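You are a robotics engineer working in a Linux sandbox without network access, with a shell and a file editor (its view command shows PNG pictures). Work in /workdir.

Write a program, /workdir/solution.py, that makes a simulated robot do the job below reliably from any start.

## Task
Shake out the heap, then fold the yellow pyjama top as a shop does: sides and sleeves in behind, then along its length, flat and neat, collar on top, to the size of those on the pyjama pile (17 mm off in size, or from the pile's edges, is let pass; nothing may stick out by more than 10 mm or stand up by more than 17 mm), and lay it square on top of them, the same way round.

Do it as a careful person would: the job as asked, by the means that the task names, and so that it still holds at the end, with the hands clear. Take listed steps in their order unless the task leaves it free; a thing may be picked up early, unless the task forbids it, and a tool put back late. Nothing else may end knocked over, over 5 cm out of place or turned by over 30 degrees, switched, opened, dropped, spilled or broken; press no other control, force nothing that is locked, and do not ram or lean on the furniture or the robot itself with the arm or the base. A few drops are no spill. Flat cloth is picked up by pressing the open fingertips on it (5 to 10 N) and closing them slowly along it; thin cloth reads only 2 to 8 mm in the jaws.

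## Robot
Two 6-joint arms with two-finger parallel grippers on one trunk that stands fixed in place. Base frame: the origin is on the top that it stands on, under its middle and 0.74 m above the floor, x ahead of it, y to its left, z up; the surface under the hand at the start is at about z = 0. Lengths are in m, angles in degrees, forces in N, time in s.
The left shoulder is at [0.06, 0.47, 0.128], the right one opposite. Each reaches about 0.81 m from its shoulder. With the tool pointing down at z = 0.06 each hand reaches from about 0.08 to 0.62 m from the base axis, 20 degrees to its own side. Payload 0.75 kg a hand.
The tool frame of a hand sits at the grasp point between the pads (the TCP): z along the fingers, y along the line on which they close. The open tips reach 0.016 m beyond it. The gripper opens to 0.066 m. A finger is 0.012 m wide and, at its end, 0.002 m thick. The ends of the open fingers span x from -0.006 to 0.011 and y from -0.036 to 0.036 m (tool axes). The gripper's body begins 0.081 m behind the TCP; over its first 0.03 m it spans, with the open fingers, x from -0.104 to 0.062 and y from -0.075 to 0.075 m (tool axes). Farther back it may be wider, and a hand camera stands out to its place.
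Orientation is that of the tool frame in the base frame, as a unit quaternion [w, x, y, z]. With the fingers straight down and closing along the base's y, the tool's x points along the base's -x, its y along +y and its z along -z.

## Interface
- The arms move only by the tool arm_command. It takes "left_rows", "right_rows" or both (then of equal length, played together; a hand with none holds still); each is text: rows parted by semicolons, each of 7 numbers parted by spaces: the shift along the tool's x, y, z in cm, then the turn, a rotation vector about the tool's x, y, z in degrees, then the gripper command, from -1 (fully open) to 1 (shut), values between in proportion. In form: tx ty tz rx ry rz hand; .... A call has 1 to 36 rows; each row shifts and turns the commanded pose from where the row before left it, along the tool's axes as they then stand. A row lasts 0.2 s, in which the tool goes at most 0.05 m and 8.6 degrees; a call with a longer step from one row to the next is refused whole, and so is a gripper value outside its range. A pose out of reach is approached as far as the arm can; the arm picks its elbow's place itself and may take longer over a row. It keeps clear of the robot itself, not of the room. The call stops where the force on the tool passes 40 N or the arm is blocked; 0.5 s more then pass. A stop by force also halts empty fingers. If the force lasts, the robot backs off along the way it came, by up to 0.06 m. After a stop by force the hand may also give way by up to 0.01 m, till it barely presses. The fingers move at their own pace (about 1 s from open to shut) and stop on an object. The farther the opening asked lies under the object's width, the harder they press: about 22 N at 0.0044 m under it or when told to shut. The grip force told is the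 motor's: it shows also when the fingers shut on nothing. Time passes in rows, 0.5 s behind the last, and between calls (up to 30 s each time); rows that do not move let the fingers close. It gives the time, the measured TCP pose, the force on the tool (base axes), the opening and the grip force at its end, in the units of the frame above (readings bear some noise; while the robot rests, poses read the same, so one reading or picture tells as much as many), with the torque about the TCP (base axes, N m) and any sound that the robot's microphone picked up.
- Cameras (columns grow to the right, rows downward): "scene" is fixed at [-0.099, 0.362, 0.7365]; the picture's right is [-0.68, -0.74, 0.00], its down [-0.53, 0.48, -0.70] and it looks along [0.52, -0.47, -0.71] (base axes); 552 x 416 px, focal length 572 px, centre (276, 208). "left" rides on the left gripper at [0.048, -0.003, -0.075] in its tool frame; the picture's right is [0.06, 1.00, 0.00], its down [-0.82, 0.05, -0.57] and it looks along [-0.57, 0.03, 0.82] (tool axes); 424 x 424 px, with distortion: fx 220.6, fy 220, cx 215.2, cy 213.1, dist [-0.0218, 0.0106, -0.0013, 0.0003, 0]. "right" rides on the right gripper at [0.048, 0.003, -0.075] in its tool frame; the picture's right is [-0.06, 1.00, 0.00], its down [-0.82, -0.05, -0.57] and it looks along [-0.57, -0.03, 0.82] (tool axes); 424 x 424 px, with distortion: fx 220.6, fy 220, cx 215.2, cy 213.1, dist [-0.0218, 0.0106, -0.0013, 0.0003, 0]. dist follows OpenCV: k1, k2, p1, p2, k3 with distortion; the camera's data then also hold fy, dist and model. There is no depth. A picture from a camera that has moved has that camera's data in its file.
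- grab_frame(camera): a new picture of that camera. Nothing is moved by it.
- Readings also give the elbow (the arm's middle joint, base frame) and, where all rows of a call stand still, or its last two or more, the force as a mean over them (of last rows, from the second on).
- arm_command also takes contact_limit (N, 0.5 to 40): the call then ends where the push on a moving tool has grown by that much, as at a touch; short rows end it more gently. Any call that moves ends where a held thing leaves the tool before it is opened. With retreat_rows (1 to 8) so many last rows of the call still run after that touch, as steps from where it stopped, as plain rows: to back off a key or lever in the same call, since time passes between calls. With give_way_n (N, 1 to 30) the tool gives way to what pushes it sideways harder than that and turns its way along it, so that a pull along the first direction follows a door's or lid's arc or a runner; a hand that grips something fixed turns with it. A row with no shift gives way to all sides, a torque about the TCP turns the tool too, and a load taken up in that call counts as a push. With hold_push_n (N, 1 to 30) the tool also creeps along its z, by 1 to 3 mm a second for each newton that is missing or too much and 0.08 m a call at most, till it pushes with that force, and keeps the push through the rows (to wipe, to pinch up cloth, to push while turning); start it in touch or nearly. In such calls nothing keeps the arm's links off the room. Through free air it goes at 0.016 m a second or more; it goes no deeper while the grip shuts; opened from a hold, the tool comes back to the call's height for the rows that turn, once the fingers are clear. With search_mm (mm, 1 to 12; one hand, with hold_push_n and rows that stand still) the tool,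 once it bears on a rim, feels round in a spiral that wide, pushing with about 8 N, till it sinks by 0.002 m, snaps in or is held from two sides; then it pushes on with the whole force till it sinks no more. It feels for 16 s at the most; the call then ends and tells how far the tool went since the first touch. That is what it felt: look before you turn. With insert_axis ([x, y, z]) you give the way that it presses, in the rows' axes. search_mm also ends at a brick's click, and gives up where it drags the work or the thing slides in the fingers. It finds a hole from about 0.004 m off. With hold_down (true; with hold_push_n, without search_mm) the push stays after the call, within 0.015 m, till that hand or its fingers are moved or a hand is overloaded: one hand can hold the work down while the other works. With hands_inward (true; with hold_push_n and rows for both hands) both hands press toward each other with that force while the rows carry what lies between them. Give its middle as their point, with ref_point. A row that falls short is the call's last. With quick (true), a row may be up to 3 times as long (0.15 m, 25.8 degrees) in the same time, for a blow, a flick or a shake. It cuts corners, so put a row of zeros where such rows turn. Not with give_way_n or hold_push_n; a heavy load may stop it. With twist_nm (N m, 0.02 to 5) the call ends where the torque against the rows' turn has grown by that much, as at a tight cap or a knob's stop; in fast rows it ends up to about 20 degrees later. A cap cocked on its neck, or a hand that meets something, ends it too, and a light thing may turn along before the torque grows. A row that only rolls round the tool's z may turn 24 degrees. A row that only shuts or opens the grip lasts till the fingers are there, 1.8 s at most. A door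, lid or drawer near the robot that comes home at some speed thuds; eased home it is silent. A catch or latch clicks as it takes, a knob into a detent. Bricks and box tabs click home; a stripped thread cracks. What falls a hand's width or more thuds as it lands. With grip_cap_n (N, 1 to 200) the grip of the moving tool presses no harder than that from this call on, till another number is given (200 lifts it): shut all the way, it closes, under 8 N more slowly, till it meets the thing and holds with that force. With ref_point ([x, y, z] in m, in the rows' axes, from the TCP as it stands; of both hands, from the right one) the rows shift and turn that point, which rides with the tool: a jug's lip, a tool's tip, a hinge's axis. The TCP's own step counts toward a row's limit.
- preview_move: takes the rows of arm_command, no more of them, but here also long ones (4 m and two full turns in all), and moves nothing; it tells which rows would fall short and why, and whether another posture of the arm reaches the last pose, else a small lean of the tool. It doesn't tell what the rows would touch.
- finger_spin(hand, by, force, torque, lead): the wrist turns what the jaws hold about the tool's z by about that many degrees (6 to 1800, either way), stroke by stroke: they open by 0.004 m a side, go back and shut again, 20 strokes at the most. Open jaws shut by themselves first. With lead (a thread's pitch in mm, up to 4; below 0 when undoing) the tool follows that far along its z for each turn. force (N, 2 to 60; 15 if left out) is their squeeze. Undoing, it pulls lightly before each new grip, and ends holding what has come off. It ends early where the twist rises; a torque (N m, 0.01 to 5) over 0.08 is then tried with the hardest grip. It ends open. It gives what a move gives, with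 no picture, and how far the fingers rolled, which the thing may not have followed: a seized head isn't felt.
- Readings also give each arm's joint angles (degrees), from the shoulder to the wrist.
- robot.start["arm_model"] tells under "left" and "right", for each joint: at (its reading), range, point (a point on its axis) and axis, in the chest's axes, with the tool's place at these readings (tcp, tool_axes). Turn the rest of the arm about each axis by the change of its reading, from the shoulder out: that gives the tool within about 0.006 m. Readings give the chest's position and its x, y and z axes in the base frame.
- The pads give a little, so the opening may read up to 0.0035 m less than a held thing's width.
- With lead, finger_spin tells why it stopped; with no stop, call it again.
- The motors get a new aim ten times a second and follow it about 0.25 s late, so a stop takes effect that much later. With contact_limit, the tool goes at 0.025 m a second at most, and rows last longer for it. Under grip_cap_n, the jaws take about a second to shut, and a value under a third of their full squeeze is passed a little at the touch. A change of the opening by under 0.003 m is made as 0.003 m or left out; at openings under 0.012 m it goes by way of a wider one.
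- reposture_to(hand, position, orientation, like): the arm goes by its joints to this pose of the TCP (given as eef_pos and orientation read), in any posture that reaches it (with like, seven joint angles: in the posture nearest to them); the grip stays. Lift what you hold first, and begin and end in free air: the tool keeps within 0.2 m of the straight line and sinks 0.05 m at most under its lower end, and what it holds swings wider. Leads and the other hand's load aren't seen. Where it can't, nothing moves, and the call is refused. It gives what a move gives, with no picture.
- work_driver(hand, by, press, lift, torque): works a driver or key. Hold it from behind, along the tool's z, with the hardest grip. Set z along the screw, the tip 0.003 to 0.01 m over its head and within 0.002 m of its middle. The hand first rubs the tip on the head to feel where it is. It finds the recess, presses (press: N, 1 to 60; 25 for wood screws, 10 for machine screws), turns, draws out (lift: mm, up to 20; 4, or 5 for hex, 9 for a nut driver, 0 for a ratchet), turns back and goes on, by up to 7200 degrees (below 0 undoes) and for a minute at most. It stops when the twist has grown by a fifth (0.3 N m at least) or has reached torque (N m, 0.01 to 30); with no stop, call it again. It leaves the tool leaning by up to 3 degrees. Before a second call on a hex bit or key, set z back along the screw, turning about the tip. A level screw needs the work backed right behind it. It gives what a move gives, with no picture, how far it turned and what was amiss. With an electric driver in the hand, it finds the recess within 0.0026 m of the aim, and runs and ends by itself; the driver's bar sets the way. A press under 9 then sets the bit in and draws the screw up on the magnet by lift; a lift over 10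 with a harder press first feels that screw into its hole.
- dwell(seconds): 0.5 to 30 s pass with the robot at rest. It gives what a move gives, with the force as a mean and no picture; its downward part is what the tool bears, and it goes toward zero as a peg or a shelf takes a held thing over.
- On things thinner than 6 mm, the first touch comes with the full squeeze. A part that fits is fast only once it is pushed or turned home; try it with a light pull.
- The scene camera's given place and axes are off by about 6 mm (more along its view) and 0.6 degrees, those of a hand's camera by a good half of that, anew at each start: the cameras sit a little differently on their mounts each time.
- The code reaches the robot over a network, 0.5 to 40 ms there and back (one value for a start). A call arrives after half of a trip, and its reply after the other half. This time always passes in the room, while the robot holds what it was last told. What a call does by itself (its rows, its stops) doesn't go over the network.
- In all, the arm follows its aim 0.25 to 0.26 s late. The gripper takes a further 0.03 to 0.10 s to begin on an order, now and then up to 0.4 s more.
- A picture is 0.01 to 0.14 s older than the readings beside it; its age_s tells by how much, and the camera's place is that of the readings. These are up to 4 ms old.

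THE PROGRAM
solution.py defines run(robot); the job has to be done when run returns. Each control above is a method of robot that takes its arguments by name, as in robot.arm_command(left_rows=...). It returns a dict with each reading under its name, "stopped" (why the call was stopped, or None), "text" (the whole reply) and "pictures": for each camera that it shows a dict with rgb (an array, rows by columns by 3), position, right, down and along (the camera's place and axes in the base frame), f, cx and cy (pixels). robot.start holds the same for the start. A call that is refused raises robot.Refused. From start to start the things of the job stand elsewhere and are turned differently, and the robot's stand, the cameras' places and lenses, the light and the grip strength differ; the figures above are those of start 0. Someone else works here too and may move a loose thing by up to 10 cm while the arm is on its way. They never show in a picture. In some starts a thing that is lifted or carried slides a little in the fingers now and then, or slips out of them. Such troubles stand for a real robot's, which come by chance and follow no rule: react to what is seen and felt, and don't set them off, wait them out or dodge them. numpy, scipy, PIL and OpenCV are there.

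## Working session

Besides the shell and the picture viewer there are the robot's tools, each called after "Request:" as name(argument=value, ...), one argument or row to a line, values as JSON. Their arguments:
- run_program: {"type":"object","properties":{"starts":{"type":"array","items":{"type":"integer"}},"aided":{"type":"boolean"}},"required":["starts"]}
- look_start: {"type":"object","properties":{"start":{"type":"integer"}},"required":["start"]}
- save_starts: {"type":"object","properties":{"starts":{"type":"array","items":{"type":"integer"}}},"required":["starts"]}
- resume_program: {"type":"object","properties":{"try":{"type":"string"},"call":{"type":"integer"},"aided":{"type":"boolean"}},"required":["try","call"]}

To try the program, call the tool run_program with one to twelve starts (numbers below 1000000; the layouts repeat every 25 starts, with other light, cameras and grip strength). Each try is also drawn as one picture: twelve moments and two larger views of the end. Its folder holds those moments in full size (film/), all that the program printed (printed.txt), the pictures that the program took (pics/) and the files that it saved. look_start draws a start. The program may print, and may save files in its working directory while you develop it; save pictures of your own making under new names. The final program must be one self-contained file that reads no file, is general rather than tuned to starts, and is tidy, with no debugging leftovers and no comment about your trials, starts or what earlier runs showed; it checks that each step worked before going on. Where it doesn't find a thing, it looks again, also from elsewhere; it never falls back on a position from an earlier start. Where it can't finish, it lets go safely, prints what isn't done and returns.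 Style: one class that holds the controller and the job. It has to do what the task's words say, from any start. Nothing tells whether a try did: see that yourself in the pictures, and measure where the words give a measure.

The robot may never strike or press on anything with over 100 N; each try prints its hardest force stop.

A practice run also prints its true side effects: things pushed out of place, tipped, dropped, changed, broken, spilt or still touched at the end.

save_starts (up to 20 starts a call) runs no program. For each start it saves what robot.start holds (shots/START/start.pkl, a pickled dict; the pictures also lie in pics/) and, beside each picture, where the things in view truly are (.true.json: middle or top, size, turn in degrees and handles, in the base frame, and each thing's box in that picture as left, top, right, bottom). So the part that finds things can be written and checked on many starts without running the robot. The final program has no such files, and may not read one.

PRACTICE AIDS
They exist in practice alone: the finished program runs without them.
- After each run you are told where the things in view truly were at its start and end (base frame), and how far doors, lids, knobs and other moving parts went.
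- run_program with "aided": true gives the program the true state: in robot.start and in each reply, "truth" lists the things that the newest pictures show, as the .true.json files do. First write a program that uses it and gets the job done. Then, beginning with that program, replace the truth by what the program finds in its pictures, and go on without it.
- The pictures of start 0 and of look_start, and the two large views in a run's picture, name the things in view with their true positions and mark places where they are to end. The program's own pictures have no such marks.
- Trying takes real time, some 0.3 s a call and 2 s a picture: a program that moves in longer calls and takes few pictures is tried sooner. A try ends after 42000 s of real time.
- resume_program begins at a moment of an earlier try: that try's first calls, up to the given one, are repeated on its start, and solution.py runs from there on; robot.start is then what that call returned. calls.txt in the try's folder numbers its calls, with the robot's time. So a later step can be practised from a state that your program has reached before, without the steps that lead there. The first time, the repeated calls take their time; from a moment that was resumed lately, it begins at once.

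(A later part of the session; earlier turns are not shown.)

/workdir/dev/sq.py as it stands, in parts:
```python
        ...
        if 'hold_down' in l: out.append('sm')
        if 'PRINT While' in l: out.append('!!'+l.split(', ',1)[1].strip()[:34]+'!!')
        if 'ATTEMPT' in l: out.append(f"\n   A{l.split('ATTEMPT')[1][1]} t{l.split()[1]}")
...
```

```bash
cd /workdir/dev; cat core_head.py core_plan.py
```

```text
"""Shakes out a crumpled pyjama top, folds it as a shop does and lays it on the pile."""
import collections
import contextlib
import itertools
import math

import cv2
import numpy as np
from scipy.ndimage import map_coordinates
from scipy.optimize import least_squares
from scipy.spatial.transform import Rotation

cv2.setNumThreads(1)

HANDS = ("left", "right")
SIDE, OTHER = {"left": 1.0, "right": -1.0}, {"left": "right", "right": "left"}
UP = np.array([0.0, 0.0, 1.0])

# The arms: link lengths, the kink of the upper arm, joint ranges.
SHOULDER = {"left": np.array([0.06, 0.47, 0.128]), "right": np.array([0.06, -0.47, 0.128])}
UPPER_ARM, FOREARM, WRIST, KINK = 0.3059, 0.30, 0.20, 11.31
JOINT_LOW = np.array([-175.0, -104.0, 2.0, -175.0, 8.0, -175.0])
JOINT_HIGH = np.array([175.0, 70.0, 178.0, 175.0, 126.0, 175.0])
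JOINT_SIGN = {"left": np.array([-1, 1, 1, -1, 1, -1]), "right": np.ones(6)}
TIP, FULL_OPENING, PRESS, MOST_ROLL = 0.016, 0.066, 7.0, 164.0
# Boxes (x, y and z ranges in tool axes) that enclose fingers, rail, camera mount and wrist.
GRIPPER = np.array([[(-0.012, 0.012), (-0.04, 0.04), (-0.08, 0.0)],
                    [(-0.035, 0.062), (-0.075, 0.075), (-0.112, -0.078)],
                    [(-0.125, 0.03), (-0.035, 0.035), (-0.17, -0.08)],
                    [(-0.04, 0.04), (-0.04, 0.04), (-0.24, -0.11)]])
GRIPPER_POINTS = np.vstack([np.stack(np.meshgrid(*(np.linspace(*r, n) for r, n in zip(box, (4, 4, 3)))), -1).reshape(-1, 3)
                            for box in GRIPPER])

CAMERA_AT, CAMERA_AXES = np.array([0.048, 0.0, -0.075]), np.array([(0, -0.82, -0.57), (1, 0, 0), (0, -0.57, 0.82)])

# The workplace: walls ahead and on the left, the camera mast at the origin.
WALL_X, WALL_Y, ELBOW_LIMIT, MAST_RADIUS, FOOT_RADIUS = 0.735, 0.60, 0.515, 0.06, 0.115
PILE_TOP, RIM = 0.042, 0.012  # The rounded rim of a folded top does not show in its top's colour.

# The top, laid flat: the width of its body, its full and its least length, and the least reach of an uncurled sleeve.
BODY_WIDTH, FULL_LENGTH, FLAT_LENGTH, SLEEVE_REACH = 0.325, 0.44, 0.42, 0.224
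LEAST_AREA = 0.01  # The top covers more than this however it lies.
MOON_AREA = 0.0015  # So much white shows only where the front lies up; of a top at full length, less tells it.
CUFF_REACH, CUFF_LENGTH, HEM_INSET = 0.23, 0.317, 0.02
# Folds bulge beyond their line and spread when turned over, and the front is shorter once it lies on top of the other layers.
BULGE, HEM_ALLOWANCE, SIDE_ALLOWANCE, FOLD_ALLOWANCE = 0.008, 0.015, 0.0205, 0.014
EXTRA_LENGTH, SHORTENING = 0.026, 0.041

# Ways to pinch: how far within the edge the inner fingertip presses, the opening, the tilt, whether the outer finger sweeps
# the cloth to the inner one, and the tries: how much deeper, how far aside, and the least thickness that counts as a hold.
Pinch = collections.namedtuple("Pinch", "depth opening tilt sweep tries")
ANY_LAYER = ((0, 0, 0.0015), (0.004, 0.004, 0.0015), (0.008, -0.004, 0.0015), (0.013, 0, 0.0015), (0.03, 0, 0.0015))
ALL_LAYERS = ((0, 0, 0.0055), (0.015, 0, 0.0015), (0.03, 0, 0.0015))
CUFF_PINCH, EDGE_PINCH = Pinch(0.019, 0.038, 0, False, ANY_LAYER), Pinch(0.026, 0.04, 4, True, ANY_LAYER)
LOOSE_PINCH, TOP_LAYER_PINCH = Pinch(0.032, 0.046, 6, True, ANY_LAYER), Pinch(0.05, 0.04, 0, True, ANY_LAYER)
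CORNER_PINCH, CORNER_INSET = Pinch(0.04, 0.064, 22, True, ALL_LAYERS), {"left": 0.037, "right": 0.03}
UNTWIST, TAUT, LANDING, BRUSH, LAY_LEVEL = 0.75, 0.008, 0.008, 0.04, 0.02
ATTEMPTS, ROUNDS, PATIENCE, EVEN = 8, 30, 3600.0, 0.04
LEAST, MOST = -0.012, 0.016  # How far the top's outline may differ from the pile's.
DRAW_RISE, DRAW_SLACK, DRAW_GAIN = 0.02, 0.012, 1.7
# Where to pat, from the pile's middle: how far toward the collar, and how far aside with either hand.
PATS = ((0.035, 0.058, -0.058), (-0.03, 0.07, -0.024), (-0.03, 0.024, -0.07), (-0.057, 0.064, -0.064), (0.053, 0.044, -0.044))

# The plan view of the table: rows run along x, columns along y.
CELL, PLAN_CORNER, PLAN_SHAPE = 0.002, np.array([-0.04, -0.60]), (388, 600)


def vec(*values):
    return np.array(values, float)


def unit(v):
    return np.asarray(v, float) / (np.linalg.norm(v) + 1e-12)


def heading_of(v):
    return math.degrees(math.atan2(v[1], v[0]))


def along(heading):
    return vec(math.cos(math.radians(heading)), math.sin(math.radians(heading)), 0.0)


def wrapped(degrees):
    return (degrees + 180.0) % 360.0 - 180.0


def turn(axis, degrees):
    return cv2.Rodrigues(unit(axis) * math.radians(degrees))[0]


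def rotvec(R):
    return Rotation.from_matrix(R).as_rotvec()


def tool_axes(yaw, lean=0.0, toward=None):
    """Fingers down, closing across `yaw`, then leant so that they point toward a heading."""
    down = turn(UP, yaw) @ np.diag([-1.0, 1.0, -1.0])
    return turn(along((yaw if toward is None else toward) - 90.0), lean) @ down


def outward(hand, p):
    """Heading from the hand's shoulder to a point."""
    return heading_of(np.asarray(p)[:2] - SHOULDER[hand][:2])


def forward_kinematics(hand, q):
    """TCP, tool axes, and a point and the direction of every joint's axis."""
    ahead, across = along(q[0]), along(q[0] + 90.0)
    upper, fore = math.radians(q[1] + KINK), math.radians(q[1] + q[2])
    elbow = SHOULDER[hand] + UPPER_ARM * (math.sin(upper) * ahead + math.cos(upper) * UP)
    forearm = math.sin(fore) * ahead + math.cos(fore) * UP
    wrist = elbow + FOREARM * forearm
    rolled = tool_axes(q[0], 180.0 - q[1] - q[2]) @ turn(UP, q[3])
    R = rolled @ turn((0, 1, 0), q[4]) @ turn(UP, q[5])
    points = np.array([SHOULDER[hand], SHOULDER[hand], elbow, wrist, wrist, wrist])
    return wrist + WRIST * R[:, 2], R, points, np.array([UP, across, across, forearm, rolled[:, 1], R[:, 2]])


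def inverse_kinematics(hand, p, R):
    """Joint angles for a pose; where the arm is too short, those of the stretched arm."""
    w = p - WRIST * R[:, 2] - SHOULDER[hand]
    d = np.clip(np.linalg.norm(w), 0.05, UPPER_ARM + FOREARM - 1e-6)
    upper = math.degrees(math.atan2(math.hypot(w[0], w[1]), w[2])
                         - math.acos((UPPER_ARM ** 2 + d * d - FOREARM ** 2) / (2 * UPPER_ARM * d)))
    bend = 180.0 - math.degrees(math.acos((UPPER_ARM ** 2 + FOREARM ** 2 - d * d) / (2 * UPPER_ARM * FOREARM)))
    M = tool_axes(heading_of(w), 180.0 - upper - bend).T @ R
    wrist = np.degrees([math.atan2(M[1, 2], M[0, 2]), math.acos(np.clip(M[2, 2], -1, 1)), math.atan2(M[2, 1], -M[2, 0])])
    return vec(heading_of(w), upper - KINK, bend + KINK, *wrist)


def elbow_y(hand, q):
    return SHOULDER[hand][1] + UPPER_ARM * math.sin(math.radians(q[1] + KINK)) * math.sin(math.radians(q[0]))


def off_the_wall(hand, q):
    """Joint angles with the upper arm brought forward until the elbow clears the wall."""
    while elbow_y(hand, q) > ELBOW_LIMIT and q[1] < -KINK:
        q = q + (0, 1, -1, 0, 0, 0)
    return q


def feasible(hand, p, R, margin=1.0):
    """Whether the arm reaches the pose with room at its joints, clear of walls, mast and table."""
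    q = inverse_kinematics(hand, p, R)
    if q[2] < KINK + 12 + 8 * margin or abs(q[3]) > 120:
        return False
    if np.any(q < JOINT_LOW + 4 + 3 * margin) or np.any(q > JOINT_HIGH - 4 - 3 * margin):
        return False
    if elbow_y(hand, q) > ELBOW_LIMIT - 0.008 * margin:
        return False
    body = GRIPPER_POINTS @ R.T + p
    low = body[body[:, 2] < 0.16]
    return (body[:, 0].max() < WALL_X - 0.015 and body[:, 1].max() < WALL_Y - 0.02 and body[48:, 2].min() > 0.012
            and np.all(np.hypot(low[:, 0], low[:, 1]) > np.interp(low[:, 2], (0.03, 0.085, 0.1), (MAST_RADIUS, 0.048, 0.025)))
            and np.all(np.linalg.norm(low[:, :2] - SHOULDER[hand][:2], axis=1) > FOOT_RADIUS))


def leant_into_reach(hand, p, R, margin=1.0, roll=None):
    """The orientation nearest to R, leaning along the arm, in which the hand reaches p; the wrist goes on from `roll`."""
    axis = along(outward(hand, p) - 90.0)
    for start, lean in itertools.product((R, upright(R)), sorted(range(-60, 101, 2), key=abs)):
        leant = turn(axis, lean) @ start
        wanted = inverse_kinematics(hand, p, leant)[5]
        wanted = wanted if roll is None else roll + wrapped(wanted - roll)
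        leant = leant @ turn(UP, np.clip(wanted, -MOST_ROLL, MOST_ROLL) - wanted)
        if feasible(hand, p, leant, margin):
            return leant
    raise RuntimeError(f"the {hand} hand cannot reach {np.round(p, 2)}")


def clearance(pose_a, pose_b):
    """Distance between two grippers."""
    nearest = np.inf
    for (p, R), (q, S) in ((pose_a, pose_b), (pose_b, pose_a)):
        local = ((GRIPPER_POINTS @ R.T + p - q) @ S)[:, None]
        outside = np.maximum(0.0, np.maximum(GRIPPER[:, :, 0] - local, local - GRIPPER[:, :, 1]))
        nearest = min(nearest, np.linalg.norm(outside, axis=2).min())
    return nearest


def between(pose_a, pose_b, share):
    return (pose_a[0] + share * (pose_b[0] - pose_a[0]),
            pose_a[1] @ cv2.Rodrigues(share * rotvec(pose_a[1].T @ pose_b[1]))[0])


def rows_between(pose_a, pose_b, pace, degrees):
    return max(1, math.ceil(np.linalg.norm(pose_b[0] - pose_a[0]) / pace),
               math.ceil(np.degrees(np.linalg.norm(rotvec(pose_a[1].T @ pose_b[1]))) / degrees))


def astray(place, aim):
    """Whether a hand is farther from its aim than the friction of its joints explains."""
    return np.linalg.norm((place - aim) / (0.04, 0.04, 0.08)) > 1


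def reaching(hand, tips, R, roll=None):
    """The TCP pose that puts the fingertips at a point, leaning from R no more than the arm needs."""
    for _ in range(2):
        R = leant_into_reach(hand, tips - TIP * R[:, 2], R, roll=roll)
    return tips - TIP * R[:, 2], R


def pinch_axes(spots, depth=0.0, tilt=0.0, goals=None):
    """For each hand's (spot, direction of closing), the least leaning axes that keep the hands apart.

    The hands can go on by `depth` that way, and tilt so that the rear fingertip is the lower.
    With goals, (place, turn about the vertical), the wrists keep room to get there.
    """
    choices = []
    for hand, (place, closing) in spots.items():
        options = []
        for quarter, skew, lean in itertools.product((-90, 90), (0, -10, 10, -20, 20, -35, 35), range(-50, 51, 5)):
            heading = heading_of(closing) + skew
            R = turn(along(heading - 90), tilt) @ tool_axes(heading + quarter, lean)
            p = place - TIP * R[:, 2]
            if all(feasible(hand, p + shift, R) for shift in (0.0, depth * along(heading), 0.05 * UP)):
                roll, crowded = inverse_kinematics(hand, p, R)[5], False
                if goals:
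                    (goal, twist), other = goals[hand], goals[OTHER[hand]][0]
                    roll = max(abs(roll), abs(roll - twist + outward(hand, goal) - outward(hand, p)))
                    crowded = np.linalg.norm(other - goal) < 0.2 and along(heading + quarter + twist) @ (other - goal) > 0
                options.append((abs(lean) + 1.3 * abs(skew) + 0.2 * abs(roll) + 2 * max(0, abs(roll) - 155) + 60 * crowded,
                                (p, R), (p + depth * along(heading), R)))
        choices.append(options)
    for choice in sorted(itertools.product(*choices), key=lambda choice: sum(option[0] for option in choice))[:4000]:
        if len(choice) == 1 or all(clearance(a, b) > 0.03 for a, b in zip(choice[0][1:], choice[1][1:])):
            return {hand: option[1][1] for hand, option in zip(spots, choice)}
    raise RuntimeError("the cloth lies where the hands cannot pinch it")


def upright(R):
    """The axes with the fingers straight down that close in the same direction as R."""
    return tool_axes(heading_of(R[:, 1]) - 90.0)


def turn_to(direction, heading):
    """The least turn about the vertical that lays a direction along a heading, either way round."""
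    return turn(UP, wrapped(2 * (heading - heading_of(direction))) / 2)


def looking_at(hand, p, target, tilt=6.0, roll=0.0):
    """Tool axes that point the fingers from p at a target, rolled about them and tilted back."""
    z = unit(target - p)
    x = -along(outward(hand, p))
    x = unit(x - z * (x @ z))
    return np.stack([x, np.cross(z, x), z], 1) @ turn(UP, roll) @ turn((0, 1, 0), tilt)


def view_pose(hand, p, target):
    """A pose at or near p from which the hand's camera has a target in its free view; failing that, a place ahead of the target."""
    refuge = vec(0.16, 0.34 * SIDE[hand], 0.3)
    for ahead in np.arange(0.0, 0.4, 0.03):
        for place in np.linspace(p + ahead * along(0), refuge, 2 + int(np.linalg.norm(refuge - p) / 0.01)):
            R = looking_at(hand, place, target + ahead * along(0))
            if feasible(hand, place, R):
                return place, R
    raise RuntimeError(f"the {hand} hand cannot look at {np.round(target, 2)}")


def overhead_pose(hand, eye, points):
    """A pose with the hand's camera at the eye, or as near as the arm reaches, and most of the points clear of the fingers."""
    for _ in range(30):
        options, heading = [], outward(hand, eye)
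        for roll, lean in itertools.product(range(-150, 151, 30), range(-20, 41, 10)):
            R = tool_axes(heading + roll, lean, heading)
            right, down, ahead = ((points - eye) @ R @ CAMERA_AXES).T
            free = (np.maximum(abs(right), abs(down)) < 0.88 * ahead) & ((down < -0.34 * ahead) | (abs(right) < 0.18 * ahead))
            if feasible(hand, eye - R @ CAMERA_AT, R):
                options.append((0.001 * abs(roll) - free.mean(), eye - R @ CAMERA_AT, R))
        if options:
            return min(options, key=lambda option: option[0])[1:]
        eye = eye + 0.01 * unit(vec(0.3, 0.3 * SIDE[hand], 0.22) - eye)
    raise RuntimeError(f"the {hand} hand cannot look down from {np.round(eye, 2)}")


def bearing_views(hand, skip, count=13):
    """Poses that look at the table from places, tilts and rolls which differ widely."""
    poses = []
    for k in itertools.count(500 * skip):
        ahead, aside, high, tilt, roll = (0.5 + k * np.sqrt([2, 3, 5, 7, 11])) % 1
        target = vec(0.3, 0.04, 0.03) if hand == "left" or len(poses) % 2 else vec(0.38, -0.3, 0.0)
        p = vec(0.18 + 0.36 * ahead, SIDE[hand] * (0.42 * aside - 0.05), 0.2 + 0.22 * high)
        R = looking_at(hand, p, target, 25 * tilt - 3, 160 * roll - 80)
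        if R[2, 2] < -0.6 and feasible(hand, p, R, 2):
            poses.append((roll, (p, R)))
        if len(poses) == count:
            return [pose for _, pose in sorted(poses, key=lambda item: item[0])]


def hand_for(end, side):
    """The hand that is nearer to a side of cloth which lies along the table."""
    return "left" if side * along(end["heading"] + 90)[1] > 0 else "right"


def ready_to_fold(top):
    return (not top["face_up"] and not top["curled"] and top["fit"] > 0.93 and top["length"] > FLAT_LENGTH
            and abs(top["heading"]) > 171 and top["middle"][0] < 0.58)


def straight(end, width, short):
    """Whether folded cloth has even sides about a width apart, up to `short` of its far end."""
    sides = np.array([[breadth(end["local"], side, length) for length in np.arange(0.02, end["length"] - short, 0.01)] for side in (1, -1)])
    return np.ptp(sides, axis=1).max() < EVEN and abs(sides.max(1).sum() - width) < EVEN + 0.002


def arch(start, goal, rise):
    """Points on the way over which an edge is folded, with a rest at the goal."""
    return [start + (goal - start) * (1 - math.cos(a)) / 2 + rise * math.sin(a) * UP for a in np.radians([36, 72, 108, 144, 180, 180])]


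def near(pile, goal):
    ahead, aside = seen_from(goal, pile["middle"])
    return abs(aside) < 0.022 and math.hypot(ahead, aside) < 0.04 and abs(wrapped(pile["heading"] - goal["heading"])) < 15


def slid(pile, way, share=1.0):
    """The pile after a share of a way: (distance to its left, its turn)."""
    distance, twist = share * way[0], share * way[1]
    chord = distance * np.sinc(twist / 360) * along(pile["heading"] + 90 + twist / 2)
    return dict(pile, middle=pile["middle"] + chord, heading=pile["heading"] + twist)


def way_to(pile, goal):
    """The way that comes nearest to bringing the pile to a goal pose."""
    def misses(way):
        there = slid(pile, way)
        return np.append((there["middle"] - goal["middle"])[:2], 0.0015 * wrapped(there["heading"] - goal["heading"]))

    distance, twist = least_squares(misses, (seen_from(pile, goal["middle"])[1], 0.0), x_scale=(0.01, 5)).x
    return distance, np.clip(twist, -300 * abs(distance), 300 * abs(distance))


def pushing_point(way):
    """Where, along the pile's side, a push makes it take a way."""
    return 0.014 * math.radians(way[1]) / way[0]


def pushing(hand, pile, way, first, last, leans):
    """Fingertip poses that steer the pile between two shares of a way, or None if the hand cannot follow."""
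    side = -math.copysign(1, way[0])
    stages = [(slid(pile, way, first), 0.036)] + [(slid(pile, way, share), -0.006) for share in np.linspace(first, last, 6)]
    for nearer, lean, yaw in itertools.product((0.0, 0.025), leans, (90, -90)):
        point = np.clip(pushing_point(way), -0.065, 0.045) - nearer
        poses = [(spot(stage, max(point, -0.065), side * (pile["width"] / 2 + gap), 0.012),
                  tool_axes(stage["heading"] + yaw, lean, stage["heading"] - 90 * side)) for stage, gap in stages]
        if all(feasible(hand, p - TIP * R[:, 2], R) for p, R in poses):
            if np.ptp([inverse_kinematics(hand, p - TIP * R[:, 2], R)[5] for p, R in poses]) < 180:
                return poses
    return None


def pushes(pile, way, tiers=3):
    """The hands and their poses that slide the pile, in one push or two; None if they cannot.

    Fingers that lean well back touch the lowest top alone, so that the others ride on it.
    """
    for leans, share in itertools.product(((30, 35, 25, 40, 45, 50), (20, 15, 10), (5, 0))[:tiers], (0.0, 0.4, 0.6, 0.25)):
        rest = pushing("right", pile, way, share, 1.0, leans)
        first = rest and share and pushing("left", pile, way, 0.0, share, (30, 40, 50, 58))
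        if rest and (first or not share):
            return [(hand, poses) for hand, poses in (("left", first), ("right", rest)) if poses]
    return None


def possible_way(pile, goal):
    """The way that the hands can follow which is most like the best one toward a goal pose, with its pushes."""
    distance, twist = way_to(pile, goal)
    for share, more in itertools.product((1.0, 0.93, 0.75, 0.5), (0, -4, 4, -8, 8, -13, 13)):
        way = share * distance, share * (twist + more)
        planned = pushes(pile, way)
        if planned:
            return way, planned
    raise RuntimeError("the hands cannot get behind the pile")


def room_between(pile, points):
    return np.hypot(*np.maximum(0, np.abs(seen_from(pile, points)) - (pile["length"] / 2, pile["width"] / 2)).T).min()


def way_into_reach(pile, pack):
    """The way on which to slide the pile so that both hands reach it, with room to pinch the folded top and with a way back."""
    options, cloth, corner = [], pack["outline"][::5], spot(pack, pack["hem"], pack["width"] / 2)
    for way in itertools.product(np.arange(0.03, 0.36, 0.015), range(-60, 61, 5)):
        there = slid(pile, way)
        first, last = (spot(there, ahead, 0.075) - SHOULDER["left"] for ahead in (-0.13, 0.095))
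        reach = max(np.hypot(*first[:2]) - 0.02, np.hypot(*last[:2]))
        cramped = (max(0, 0.19 - np.hypot(*(spot(there, -0.115, -0.075) - SHOULDER["right"])[:2])) + max(0, 0.08 - first[0])
                   + 3 * max(0, 0.048 - room_between(there, corner)))
        clear = room_between(there, cloth) > 0.025 and there["middle"][1] < cloth[:, 1].min()
        if clear and first[0] > 0.0 and reach < 0.75 and abs(pushing_point(way)) < 0.075:
            options.append((10 * max(0, reach - 0.66) + 10 * cramped + 0.5 * way[0] + 0.0015 * abs(way[1]) / way[0], way))
    for _, way in sorted(options):
        if pushes(pile, way, 2) and pushes(slid(pile, way), way_to(slid(pile, way), pile), 2):
            return way
    raise RuntimeError("the pile cannot be brought within reach of both hands")
```

```bash
cd /workdir/dev; ls -ld --time-style=full-iso ../runs/* | awk '{print $6,$7,$9}' | sed 's/\.[0-9]* / /' | awk '{split($3,a,"/"); split(a[3],b,"_"); n[b[1]]++; if(!(b[1] in f)|| $1" "$2<f[b[1]]) f[b[1]]=$1" "$2; if($1" "$2>l[b[1]]) l[b[1]]=$1" "$2} END{for(k in n) print k, n[k], f[k], l[k]}' | sort
```

```text
004 1 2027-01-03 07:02:29 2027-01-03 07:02:29
005 3 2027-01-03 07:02:29 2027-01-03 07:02:31
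006 1 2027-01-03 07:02:31 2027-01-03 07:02:31
007 1 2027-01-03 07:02:31 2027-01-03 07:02:31
008 12 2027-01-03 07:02:44 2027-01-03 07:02:48
009 12 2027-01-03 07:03:00 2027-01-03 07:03:13
010 12 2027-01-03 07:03:13 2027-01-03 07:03:14
011 12 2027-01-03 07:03:34 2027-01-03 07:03:36
012 3 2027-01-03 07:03:38 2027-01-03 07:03:38
013 6 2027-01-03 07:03:47 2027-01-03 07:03:47
014 12 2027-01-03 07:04:01 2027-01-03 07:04:22
015 12 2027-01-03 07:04:22 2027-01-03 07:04:41
016 12 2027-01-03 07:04:56 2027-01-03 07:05:13
017 1 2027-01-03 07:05:10 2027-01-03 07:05:10
018 1 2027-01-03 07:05:10 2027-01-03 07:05:10
019 1 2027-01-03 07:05:10 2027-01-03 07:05:10
020 1 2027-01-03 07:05:16 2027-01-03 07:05:16
021 1 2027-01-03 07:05:16 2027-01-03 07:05:16
022 1 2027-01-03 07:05:16 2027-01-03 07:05:16
023 1 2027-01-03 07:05:16 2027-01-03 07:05:16
024 1 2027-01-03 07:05:16 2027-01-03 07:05:16
025 12 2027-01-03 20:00:22 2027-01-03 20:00:22
026 12 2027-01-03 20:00:22 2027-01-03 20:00:22
027 12 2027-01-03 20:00:22 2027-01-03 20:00:22
028 12 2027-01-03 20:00:22 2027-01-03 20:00:22
029 12 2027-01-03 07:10:48 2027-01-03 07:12:00
030 12 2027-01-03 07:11:49 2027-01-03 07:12:01
031 12 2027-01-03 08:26:54 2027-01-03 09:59:06
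032 12 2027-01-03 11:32:18 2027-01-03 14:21:05
033 12 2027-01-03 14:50:55 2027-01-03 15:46:02
034 12 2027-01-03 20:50:46 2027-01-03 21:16:37
```

```bash
cd /workdir/dev; cat devrun.py; cat /tmp/wr.py; for d in ../runs/034_*; do echo $d $(tail -n 2 $d/log.txt | cut -c1-150 | paste -sd'|'); done
```

```text
import inspect, os, pickle, time, traceback
TAGS = {"see_heap": "heap", "see_top": "top", "see_sides": "sides", "see_strip": "strip", "see_pack": "pack", "see_stack": "laid", "find_pile": "pile", "find_stack": "final", "see_tangle": "tangle"}
STAGES = ("spread_heap", "shake_open", "lay_by_hem", "lay_across", "smooth_sleeve", "fold_point", "fold_length", "lay_on_pile", "slide", "put_down", "draw_out", "pat", "fetch")


def caller(names):
    return next((f.function for f in inspect.stack(0) if f.function in names), "?")


def brief(d):
    return {k: np.round(v, 3) if isinstance(v, (float, np.floating, np.ndarray)) else v for k, v in d.items() if k not in ("local", "outline", "patch", "white")} if isinstance(d, dict) else d


class Dev(Job):
    def __init__(self, robot):
        super().__init__(robot)
        self.log, self.t0, self.n, self.last_truth, self.calls = open("log.txt", "a"), time.time(), 0, None, 0
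        self.piles, self.attempt = {}, 0
        np.set_printoptions(precision=4, suppress=True, linewidth=250, legacy="1.25")
        for name in ("square_end", "bared", "overhangs", "straight", "way_into_reach", "fault_of"):
            globals()[name] = self.logged(globals().setdefault("_" + name, globals()[name]), name)
        for name in ("see_top", "find_pile", "find_stack", "see_pack"):
            setattr(self, name, self.logged(getattr(self, name), name))
        globals()["print"] = lambda *a, **k: __import__("builtins").print(*a, **k) if k else (self.note("PRINT", *a), __import__("builtins").print(*a))

    def logged(self, f, name):
        def g(*a, **k):
            out = f(*a, **k)
            self.note(name.upper(), brief(out))
            return out
        return g

    def note(self, *things):
        print(f"[{self.reply['time_s']:.1f} {time.time() - self.t0:.0f} #{self.calls}]", *things, file=self.log, flush=True)

    def see_truth(self, reply):
        for t in reply.get("truth") or []:
            if "yellow" in t["name"]: self.last_truth = t
            elif "folded" in t["name"]: self.piles[t["centre"][2] > 0.02] = (t["centre"], t["yaw"])

    def fold_and_stack(self):
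        self.attempt += 1
        v = variant(self.s, self.attempt); globals().update(v); self.note("ATTEMPT", self.attempt, v)
        super().fold_and_stack()
        self.note("GOOD", self.attempt)
        if self.attempt <= FORCED and time.time() - self.t0 < CAP - 4500: raise RuntimeError("forced")

    def send(self, paths, **options):
        if time.time() - self.t0 > CAP: raise TimeoutError("cap")
        stopped = super().send(paths, **options)
        self.calls += 1
        self.see_truth(self.reply)
        self.note("  ", len(next(iter(paths.values()))), options or "", *(f"{h[0]} {self.tips(h).round(3)} e{(1000 * (self.reading(h)[0] - self.sent[h][0])).round()} F{self.reply[h + '_force']} g{self.gap(h)}" for h in paths), stopped or "")
        if stopped: self.note("STOP", caller(STAGES), stopped)
        return stopped

    def press_and_close(self, hand, *a):
        super().press_and_close(hand, *a)
        self.note("PINCH", caller(STAGES), hand, self.gap(hand))

    def carry(self, *legs, **options):
        super().carry(*legs, **options)
        if caller(STAGES) in ("lay_on_pile", "shake_open", "draw_out", "fetch"): self.glance(caller(STAGES)[:5])

    def pat(self, *a):
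        super().pat(*a)
        if AIDED:
            self.take("scene"); self.take("right")
            self.note("PATTED", a, self.last_truth["top_z"], [round(math.degrees(math.acos(min(1, -self.aim(h)[1][2, 2])))) for h in HANDS], self.piles)
            if a == PATS[2] and "fk_" not in os.getcwd() and not getattr(self, "extra", 0):
                self.note("BEFORE", fault_of(self.pile, self.see_stack())); self.park("right")

    def true_up(self):
        super().true_up()
        if AIDED and MORE:
            self.extra = 1; self.park("right")
            for places in MORE: self.pat(*places)
            self.note("AFTER", fault_of(self.pile, self.see_stack()))

    def put_down(self):
        self.note("PUT DOWN", traceback.format_exc()); self.glance("mishap")
        super().put_down()

    def view_from(self, views):
        out = super().view_from(views); self.calls += 1
        return out

    def settle(self, hand):
        super().settle(hand); self.calls += 1

    def take(self, camera):
        reply = self.robot.grab_frame(camera=camera); self.calls += 1
        self.see_truth(reply)
        robot, self.robot = self.robot, type("R", (), {"grab_frame": staticmethod(lambda camera: reply)})
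        picture = super().take(camera)
        self.robot = robot
        return picture

    def survey(self, *a):
        return self.keep(TAGS.get(caller(TAGS), "x"), super().survey(*a))

    def look_down(self, *a):
        return self.keep(TAGS.get(caller(TAGS), "x"), super().look_down(*a))

    def look_over_edges(self, *a):
        return self.keep("laid", super().look_over_edges(*a))

    def keep(self, tag, pictures):
        self.n += 1
        pickle.dump(dict(pics=[{k: v for k, v in p.items() if k != "layers"} for p in pictures], truth=self.last_truth, piles=self.piles, errors=self.errors, pile=self.pile, home=self.home), open(f"k{self.n:03d}_{tag}.pkl", "wb"))
        self.note("KEEP", self.n, tag, {k: v for k, v in (self.last_truth or {}).items() if k not in ("name", "box")}, "PILES", self.piles)
        return pictures

    def glance(self, tag):
        self.keep("g_" + tag, [self.take(c) for c in ("scene",) + HANDS])


def run(robot):
    job = Dev(robot)
    global AIDED
    AIDED = "truth" in robot.start or "fk_" in os.getcwd()
    s = int(os.getcwd().split("start")[-1].split("_")[0]) if AIDED else 0
    job.s = s; globals().update(variant(s, 0))
    try:
        job.work(); print("done")
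    except (RuntimeError, robot.Refused) as e:
        job.note(traceback.format_exc()); print("failed", e); globals()["CAP"] = 1e9; job.give_up()
    except Exception as e:
        job.note(traceback.format_exc()); print("BUG", e)
    print(s, "real", round(time.time() - job.t0))
exec(open('/workdir/dev/mv.py').read().split("if __name__")[0])
exec(open('/workdir/dev/old/core_plan_033.py').read()); old=way_into_reach
exec(open('/workdir/dev/core_plan.py').read())
array=np.array
for run in ('030','031','032','033'):
  for dd in sorted(glob.glob(f'/workdir/runs/{run}_start*')):
    L=open(dd+'/log.txt').read().split('\n')
    for i,l in enumerate(L):
        if 'WAY_INTO_REACH' not in l: continue
        P=eval([x for x in L[:i] if 'FIND_PILE' in x][-1].split('FIND_PILE ')[1]); K=eval([x for x in L[:i] if 'SEE_PACK' in x][-1].split('SEE_PACK ')[1])
        K['outline']=np.repeat([spot(K,a,s*(K['width']/2+0.004))[:2] for a in np.arange(0,0.22,0.01) for s in (1,-1)],5,0)
        out=[]
        for w in (old(P,K['outline'][::5]),way_into_reach(P,K)):
            t=slid(P,w); first,last=(spot(t, ahead, 0.075) - SHOULDER["left"] for ahead in (-0.13, 0.095))
            out.append('(%.3f %3d) room %.3f reach %.3f first %.3f'%(*w,room_between(t,spot(K,K['hem'],K['width']/2)),max(np.hypot(*first[:2]) - 0.02, np.hypot(*last[:2])),first[0]))
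        if out[0]!=out[1]: print(run,dd.split('start')[1],*out,sep=' | ')
../runs/034_start225 [746.1 3355 #581] PRINT done|[746.1 3355 #581] PRINT 225 real 3355
../runs/034_start226 [926.8 4518 #678] 14 l [0.332 0.322 0.32 ] e[ 4. 2. -8.] F[1.7, -0.3, -0.1] g0.0659 r [ 0.334 -0.321 0.315] e[ 6. -2. -14.] F[0.6, 0.0, -1.1] |[926.8 4518 #678] PRINT 226 real 4518
../runs/034_start228 [911.1 3986 #663] PRINT done|[911.1 3986 #663] PRINT 228 real 3986
../runs/034_start231 [879.3 3751 #659] 12 l [0.333 0.32 0.321] e[ 4. 0. -7.] F[1.2, -0.1, 0.8] g0.0657 r [ 0.334 -0.319 0.319] e[ 6. 0. -9.] F[4.0, 1.0, 2.2] g0.06|[879.3 3751 #659] PRINT 231 real 3751
../runs/034_start232 [716.4 3324 #565] PRINT done|[716.4 3324 #565] PRINT 232 real 3324
../runs/034_start234 [672.5 2986 #521] PRINT done|[672.5 2986 #521] PRINT 234 real 2986
../runs/034_start235 [896.4 3954 #665] 14 l [0.331 0.317 0.32 ] e[ 3. -2. -8.] F[1.1, 0.1, 0.6] g0.066 r [ 0.335 -0.32 0.319] e[ 7. -0. -9.] F[3.6, 0.9, 1.8] g0.066 |[896.4 3954 #665] PRINT 235 real 3954
../runs/034_start237 [723.4 3376 #548] PRINT done|[723.4 3376 #548] PRINT 237 real 3376
../runs/034_start239 [703.8 3307 #542] PRINT done|[703.8 3307 #542] PRINT 239 real 3307
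../runs/034_start242 [713.8 3061 #568] PRINT done|[713.8 3061 #568] PRINT 242 real 3061
../runs/034_start244 [744.6 3331 #566] PRINT done|[744.6 3331 #566] PRINT 244 real 3331
../runs/034_start249 [707.3 3181 #543] PRINT done|[707.3 3181 #543] PRINT 249 real 3181
```

```bash
cd /workdir/dev; for r in 031 032 033; do for d in ../runs/${r}_*; do echo ${d##*/} $(grep -a "ATTEMPT\|starting over\| real \|GOOD" $d/log.txt | sed 's/ #[0-9]*\]/]/; s/{.*//; s/PRINT While//' | cut -c1-42 | paste -sd'|'); done; done; cat core_see.py | sed -n 200,273p
```

```text
031_start134 [106.4 523] ATTEMPT 1 |[644.1 4656] laying the top on the pile, |[778.5 5101] ATTEMPT 2 |[1425.8 9519] PRINT 134 real 9519
031_start138 [97.8 495] ATTEMPT 1 |[604.5 4461] laying the top on the pile, |[703.7 4731] ATTEMPT 2 |[1492.5 9513] PRINT 138 real 9513
031_start142 [106.8 536] ATTEMPT 1 |[481.0 3948] laying the top on the pile, |[538.8 4061] PRINT 142 real 4061
031_start146 [102.1 521] ATTEMPT 1 |[483.1 3993] GOOD 1|[507.4 4064] PRINT 146 real 4064
031_start147 [101.9 500] ATTEMPT 1 |[585.7 4414] laying the top on the pile, |[679.1 4712] ATTEMPT 2 |[732.7 4999] PRINT 147 real 4999
031_start152 [109.7 689] ATTEMPT 1 |[487.1 4434] GOOD 1|[487.1 4434] laying the top on the pile, |[583.1 4781] ATTEMPT 2
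031_start155 [114.2 1252] ATTEMPT 1 |[494.0 4491] GOOD 1|[494.0 4491] laying the top on the pile, |[588.0 4856] ATTEMPT 2 |[1384.1 9284] PRINT 155 real 9284
031_start158 [106.7 627] ATTEMPT 1 |[523.6 4514] GOOD 1|[523.6 4514] laying the top on the pile, |[622.3 4870] ATTEMPT 2 |[1168.3 8210] GOOD 2|[1204.1 8330] PRINT 158 real 8330
031_start161 [102.2 548] ATTEMPT 1 |[640.7 4888] GOOD 1|[666.9 4972] PRINT 161 real 4972
031_start165 [101.9 525] ATTEMPT 1 |[483.4 3966] GOOD 1|[516.5 4059] PRINT 165 real 4059
031_start171 [103.7 606] ATTEMPT 1 |[516.9 4409] GOOD 1|[541.0 4476] PRINT 171 real 4476
031_start173 [109.6 574] ATTEMPT 1 |[503.5 4465] GOOD 1|[528.8 4543] PRINT 173 real 4543
032_start175 [101.8 401] ATTEMPT 1 |[710.4 6984] laying the top on the pile, |[820.6 7488] ATTEMPT 2 |[1791.2 13733] GOOD 2|[1812.9 13777] PRINT 175 real 13777
032_start176 [104.0 437] ATTEMPT 1 |[619.2 5501] laying the top on the pile, |[723.6 6072] ATTEMPT 2 |[1672.2 12038] laying the top on the pile|[1778.7 12443] ATTEMPT 3 |[2229.1 14509] PRINT 176 real 14509
032_start178 [103.5 395] ATTEMPT 1 |[545.1 5179] GOOD 1|[568.4 5244] PRINT 178 real 5244
032_start181 [106.4 411] ATTEMPT 1 |[504.4 4776] GOOD 1|[528.3 4906] PRINT 181 real 4906
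032_start182 [113.7 585] ATTEMPT 1 |[535.5 5361] laying the top on the pile, |[623.4 5848] ATTEMPT 2 |[1534.8 12589] laying the top on the pile|[1665.2 13068] ATTEMPT 3 |[1955.0 14500] PRINT 182 real 14500
032_start185 [107.5 508] ATTEMPT 1 |[496.1 4862] GOOD 1|[518.6 4968] PRINT 185 real 4968
032_start187 [105.1 511] ATTEMPT 1 |[471.6 4291] GOOD 1|[493.9 4436] PRINT 187 real 4436
032_start189 [107.9 475] ATTEMPT 1 |[532.2 5244] GOOD 1|[556.5 5348] PRINT 189 real 5348
032_start191 [103.5 394] ATTEMPT 1 |[548.6 5178] GOOD 1|[571.3 5263] PRINT 191 real 5263
032_start194 [108.2 583] ATTEMPT 1 |[432.5 3949] laying the top on the pile, |[569.4 4742] ATTEMPT 2 |[1474.7 11408] GOOD 2|[1498.4 11522] PRINT 194 real 11522
032_start195 [105.0 481] ATTEMPT 1 |[600.6 5570] GOOD 1|[623.3 5672] PRINT 195 real 5672
032_start199 [108.6 452] ATTEMPT 1 |[427.5 3926] laying the top on the pile, |[559.1 4776] ATTEMPT 2 |[1852.1 13756] GOOD 2|[1874.6 13801] PRINT 199 real 13801
033_start202 [141.6 444] ATTEMPT 1 |[572.0 3059] GOOD 1|[600.6 3124] PRINT 202 real 3124
033_start204 [151.2 454] ATTEMPT 1 |[617.5 3181] GOOD 1|[646.7 3247] PRINT 204 real 3247
033_start205 [140.5 448] ATTEMPT 1 |[714.4 3307] PRINT 205 real 3307
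033_start208 [150.1 555] ATTEMPT 1 |[574.9 3040] GOOD 1|[603.6 3114] PRINT 208 real 3114
033_start209 [139.4 430] ATTEMPT 1 |[705.3 3459] PRINT 209 real 3459
033_start211 [150.2 518] ATTEMPT 1 |[680.0 3390] GOOD 1|[709.7 3446] PRINT 211 real 3446
033_start213 [143.9 450] ATTEMPT 1 |[609.3 3129] GOOD 1|[637.2 3178] PRINT 213 real 3178
033_start215 [145.2 475] ATTEMPT 1 |[624.1 3129] GOOD 1|[661.1 3195] PRINT 215 real 3195
033_start217 [149.7 163] PRINT 217 real 163
033_start218 [150.0 534] ATTEMPT 1 |[570.6 3104] GOOD 1|[598.9 3171] PRINT 218 real 3171
033_start221 [143.3 472] ATTEMPT 1 |[552.9 2937] GOOD 1|[581.1 3016] PRINT 221 real 3016
033_start222 [143.0 395] ATTEMPT 1 |[601.3 3170] GOOD 1|[640.3 3242] PRINT 222 real 3242
    return dict(end, length=local[np.abs(local[:, 1]) < 0.085, 0].max() + CELL / 2, local=local)


def breadth(local, side, length):
    """How far an outline, as seen from a square end, reaches to one side at a distance from that end."""
    apart = np.abs(local[:, 0] - length)
    return (side * local[apart < apart.min() + 0.004, 1]).max()


def cross_section(local, length):
    """The middle and the width of an outline at a distance from a square end."""
    left, right = breadth(local, 1, length), breadth(local, -1, length)
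    return (left - right) / 2, left + right


def sleeve_fold(local, side, width):
    """Where to take a cuff of an outline and where to lay it, along and aside, so that the folded sides come a width apart.

    The second side makes up for what the first one is off.
    """
    length = local[side * local[:, 1] > (side * local[:, 1]).max() - 0.004, 0].mean() - 0.012
    reach, first = breadth(local, side, length), np.mean([breadth(local, 1, at) for at in (0.18, 0.27, 0.35)])
    line = width / 2 - BULGE + (side < 0) * np.clip(width / 2 - first, -0.008, 0.008)
    return (length, reach), (np.clip(length + 0.037, CUFF_LENGTH - 0.012, CUFF_LENGTH + 0.015),
                             2 * line - CUFF_REACH - np.clip((reach - CUFF_REACH) / 2, -0.01, 0.01))


def skew_to_clear(local, side, length, aside):
    """How far to turn the open fingers, with one tip at a point within an outline, so that the other clears its side."""
    edge = max(breadth(local, side, length + farther) for farther in (0.03, 0.04, 0.05))
    return np.clip(math.degrees(math.asin(np.clip((edge + 0.008 - aside) / 0.059, 0, 1))), 38, 54)


def collar_tips(local):
    """By hand, the ends of the collar in an outline."""
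    chest = local[np.abs(local[:, 0] - local[:, 0].max() + 0.06) < 0.02, 1]
    middle, tips = (chest.max() + chest.min()) / 2, {}
    for hand in HANDS:
        aside = SIDE[hand] * (local[:, 1] - middle)
        tips[hand] = local[np.argmax(local[:, 0] - 10 * (aside - 0.058) ** 2 - (aside < 0.045))]
    return tips


def pile_in(pictures):
    """The pile's top: its middle, the heading of its collar, its size and its outline; None if it does not show."""
    layers = plan(pictures, PILE_TOP - 0.002)[0]
    patch = largest_patch(layers[..., 1] > 0.5)
    moon = patch & (layers[..., 2] > 0.5)
    end = square_end(patch, 0.18, 0.17, heading_of(centre_of(patch) - centre_of(moon))) if moon.any() else None
    return end and dict(end, middle=spot(end, end["length"] / 2, 0), length=end["length"] + RIM, width=end["width"] + RIM,
                        outline=outline(patch))


def overhangs(pile, local):
    """How far an outline, as seen from the pile, reaches beyond its edges: [[collar, fold], [left, right]]."""
    return np.stack([local.max(0), -local.min(0)], 1) - vec(pile["length"], pile["width"])[:, None] / 2


def fault_of(pile, local):
    """What is amiss with the outline of the top on the pile, if anything."""
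    beyond = overhangs(pile, local)
    if beyond.sum(1).min() < LEAST or beyond.sum(1).max() > MOST:
        return "the top has not come to the pile's size"
    if beyond.min() < LEAST or beyond.max() > MOST:
        return "the top has not come to lie square on the pile"
    edges = [[breadth(local[:, ::-1], -1, aside) - pile["length"] / 2 for aside in np.linspace(-0.07, 0.07, 15)]]
    edges += [[breadth(local, side, length) - pile["width"] / 2 for length in np.linspace(-0.09, 0.06, 15)] for side in (1, -1)]
    if np.min(edges) < -0.03 or np.max(np.max(edges, 1) - np.median(edges, 1)) > 0.011:
        return "an edge of the top is not straight"
    if local[:, 0].max() - min(tip[0] for tip in collar_tips(local).values()) > 0.032:
        return "the collar does not lie straight"
    return None
```

```bash
cd /workdir/dev; cat > /tmp/oh.py <<'E'
import glob,re,numpy as np
for run in ('032','033','034'):
  for d in sorted(glob.glob(f'/workdir/runs/{run}_start*')):
    T=open(d+'/log.txt').read().replace(']\n [','] [')
    out=[];k=0
    for l in T.split('\n'):
        if 'KEEP' in l and ' laid ' in l: k=0; cur=[]; out.append(cur)
        elif 'OVERHANGS' in l: cur.append(np.array([float(x) for x in re.findall(r'-?\d+\.\d*',l.split('OVERHANGS')[1])])*1000)
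        elif 'ATTEMPT ' in l and out: out.append('||')
        elif 'GOOD' in l: out.append('GOOD')
    print(d.split('/')[-1],*[c if isinstance(c,str) else '(%d %d|%d %d)'%tuple(c[-1].round()) if c else '-' for c in out])
E
python3 /tmp/oh.py | cut -c1-260
```

```text
032_start175 (-44 18|0 -4) (-3 -12|4 -6) (-3 -13|4 -7) (9 -15|6 -8) (9 -14|6 -9) (-14 -1|9 -8) || (-23 13|-2 12) (-8 8|-3 13) GOOD
032_start176 (-42 19|8 -11) (-3 -3|19 -9) (-1 -3|19 -9) (-1 -3|19 -9) (-1 -1|19 -9) (1 -1|17 -9) || (-23 10|-13 16) (-5 0|-11 18) (-5 1|-11 18) (-5 0|-11 18) (-5 0|-11 18) (-4 0|-12 19) ||
032_start178 (-45 0|-5 -5) (13 -5|-1 3) GOOD
032_start181 (-30 15|3 -2) (-5 6|7 -4) GOOD
032_start182 (-30 12|4 20) (-4 0|3 23) || (-34 20|19 31) (-10 -8|17 24) ||
032_start185 (-41 21|4 -6) (-7 0|10 -11) GOOD
032_start187 (-26 0|11 -6) (-4 -8|13 -1) GOOD
032_start189 (-26 11|3 -2) (-7 4|7 0) GOOD
032_start191 (-30 19|-6 5) (-7 -2|-1 3) GOOD
032_start194 (6 -125|0 -2) || (-30 22|0 3) (-7 0|7 -8) GOOD
032_start195 (-19 12|0 6) (-15 4|5 5) (-14 4|5 5) (-5 -1|7 6) GOOD
032_start199 (10 -24|5 -3) || (-29 17|2 2) (-2 4|2 6) GOOD
033_start202 (-40 18|1 -4) (-7 10|2 -5) GOOD
033_start204 (-26 12|10 -6) (3 -2|11 -7) GOOD
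033_start205 (-24 10|-4 16) (-6 -3|-3 14) (-6 -3|-3 14) (-2 -2|-3 14) (-4 -2|-2 14) (-2 -2|-1 14)
033_start208 (-37 17|-1 11) (2 -7|1 9) GOOD
033_start209 (-53 32|16 -23) (-3 3|38 -27) (-3 3|40 -29) (-3 3|40 -29) (-3 3|40 -29) (-3 3|40 -29)
033_start211 (-17 8|3 -2) (5 3|7 -5) (4 4|7 -4) (4 4|8 -5) GOOD
033_start213 (-34 14|-4 2) (8 -8|2 -3) GOOD
033_start215 (-35 18|-4 8) (-1 0|-2 8) GOOD
033_start217
033_start218 (-24 15|6 0) (-5 0|15 -10) GOOD
033_start221 (-37 14|-1 2) (3 0|6 -7) GOOD
033_start222 (-57 31|8 0) (-6 5|7 -6) GOOD
034_start225 (-56 23|-9 11) (-6 -6|-8 4) (-5 -5|-8 3) (-2 -5|-7 3) GOOD
034_start226 (-7 -13|22 -18) (13 -19|27 -32) (11 -18|26 -31) (11 -18|26 -31) (26 -32|55 -64) (28 -32|54 -66) (28 -32|53 -66) (4 -10|58 -72) (11 -15|58 -72)
034_start228 (-38 12|-7 9) (6 -15|0 1) (10 -13|1 0) (10 -13|2 1) (-3 -11|2 0) (2 -10|2 -1) (2 -10|2 0) (2 -11|2 0) (4 -10|2 0) (5 -9|1 0) GOOD
034_start231 (-32 9|13 -8) (-5 -2|16 -18) (-1 -1|15 -18) (-1 0|15 -18) (2 1|14 -17) (2 2|14 -17) (2 2|14 -17) (2 2|14 -16) (5 3|14 -16)
034_start232 (-36 20|-10 8) (-7 5|-11 10) (-5 6|-10 10) (-4 6|-10 10) GOOD
034_start234 (-43 23|-2 -12) (2 -4|6 -12) (5 -2|6 -12) (5 -2|6 -11) GOOD
034_start235 (-25 18|19 -20) (2 10|33 -21) (2 11|34 -21) (2 11|34 -21) (8 6|37 -20) (9 6|36 -20) (9 6|36 -21) (9 7|36 -20) (10 7|36 -21)
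034_start237 (-19 6|4 1) (0 -8|6 2) (0 -8|7 4) (5 -7|8 3) GOOD
034_start239 (-37 10|2 3) (-2 -13|8 -5) (2 -10|8 -5) (0 -10|9 -5) GOOD
034_start242 (-27 12|-12 16) (-4 -5|-11 15) (2 -3|-10 15) (2 -2|-10 15) GOOD
034_start244 (-28 19|1 10) (4 6|2 11) (1 6|2 11) (6 8|2 10) GOOD
034_start249 (-35 17|-6 4) (6 -6|6 -2) (10 -5|6 -2) (9 -5|5 -2) GOOD
```

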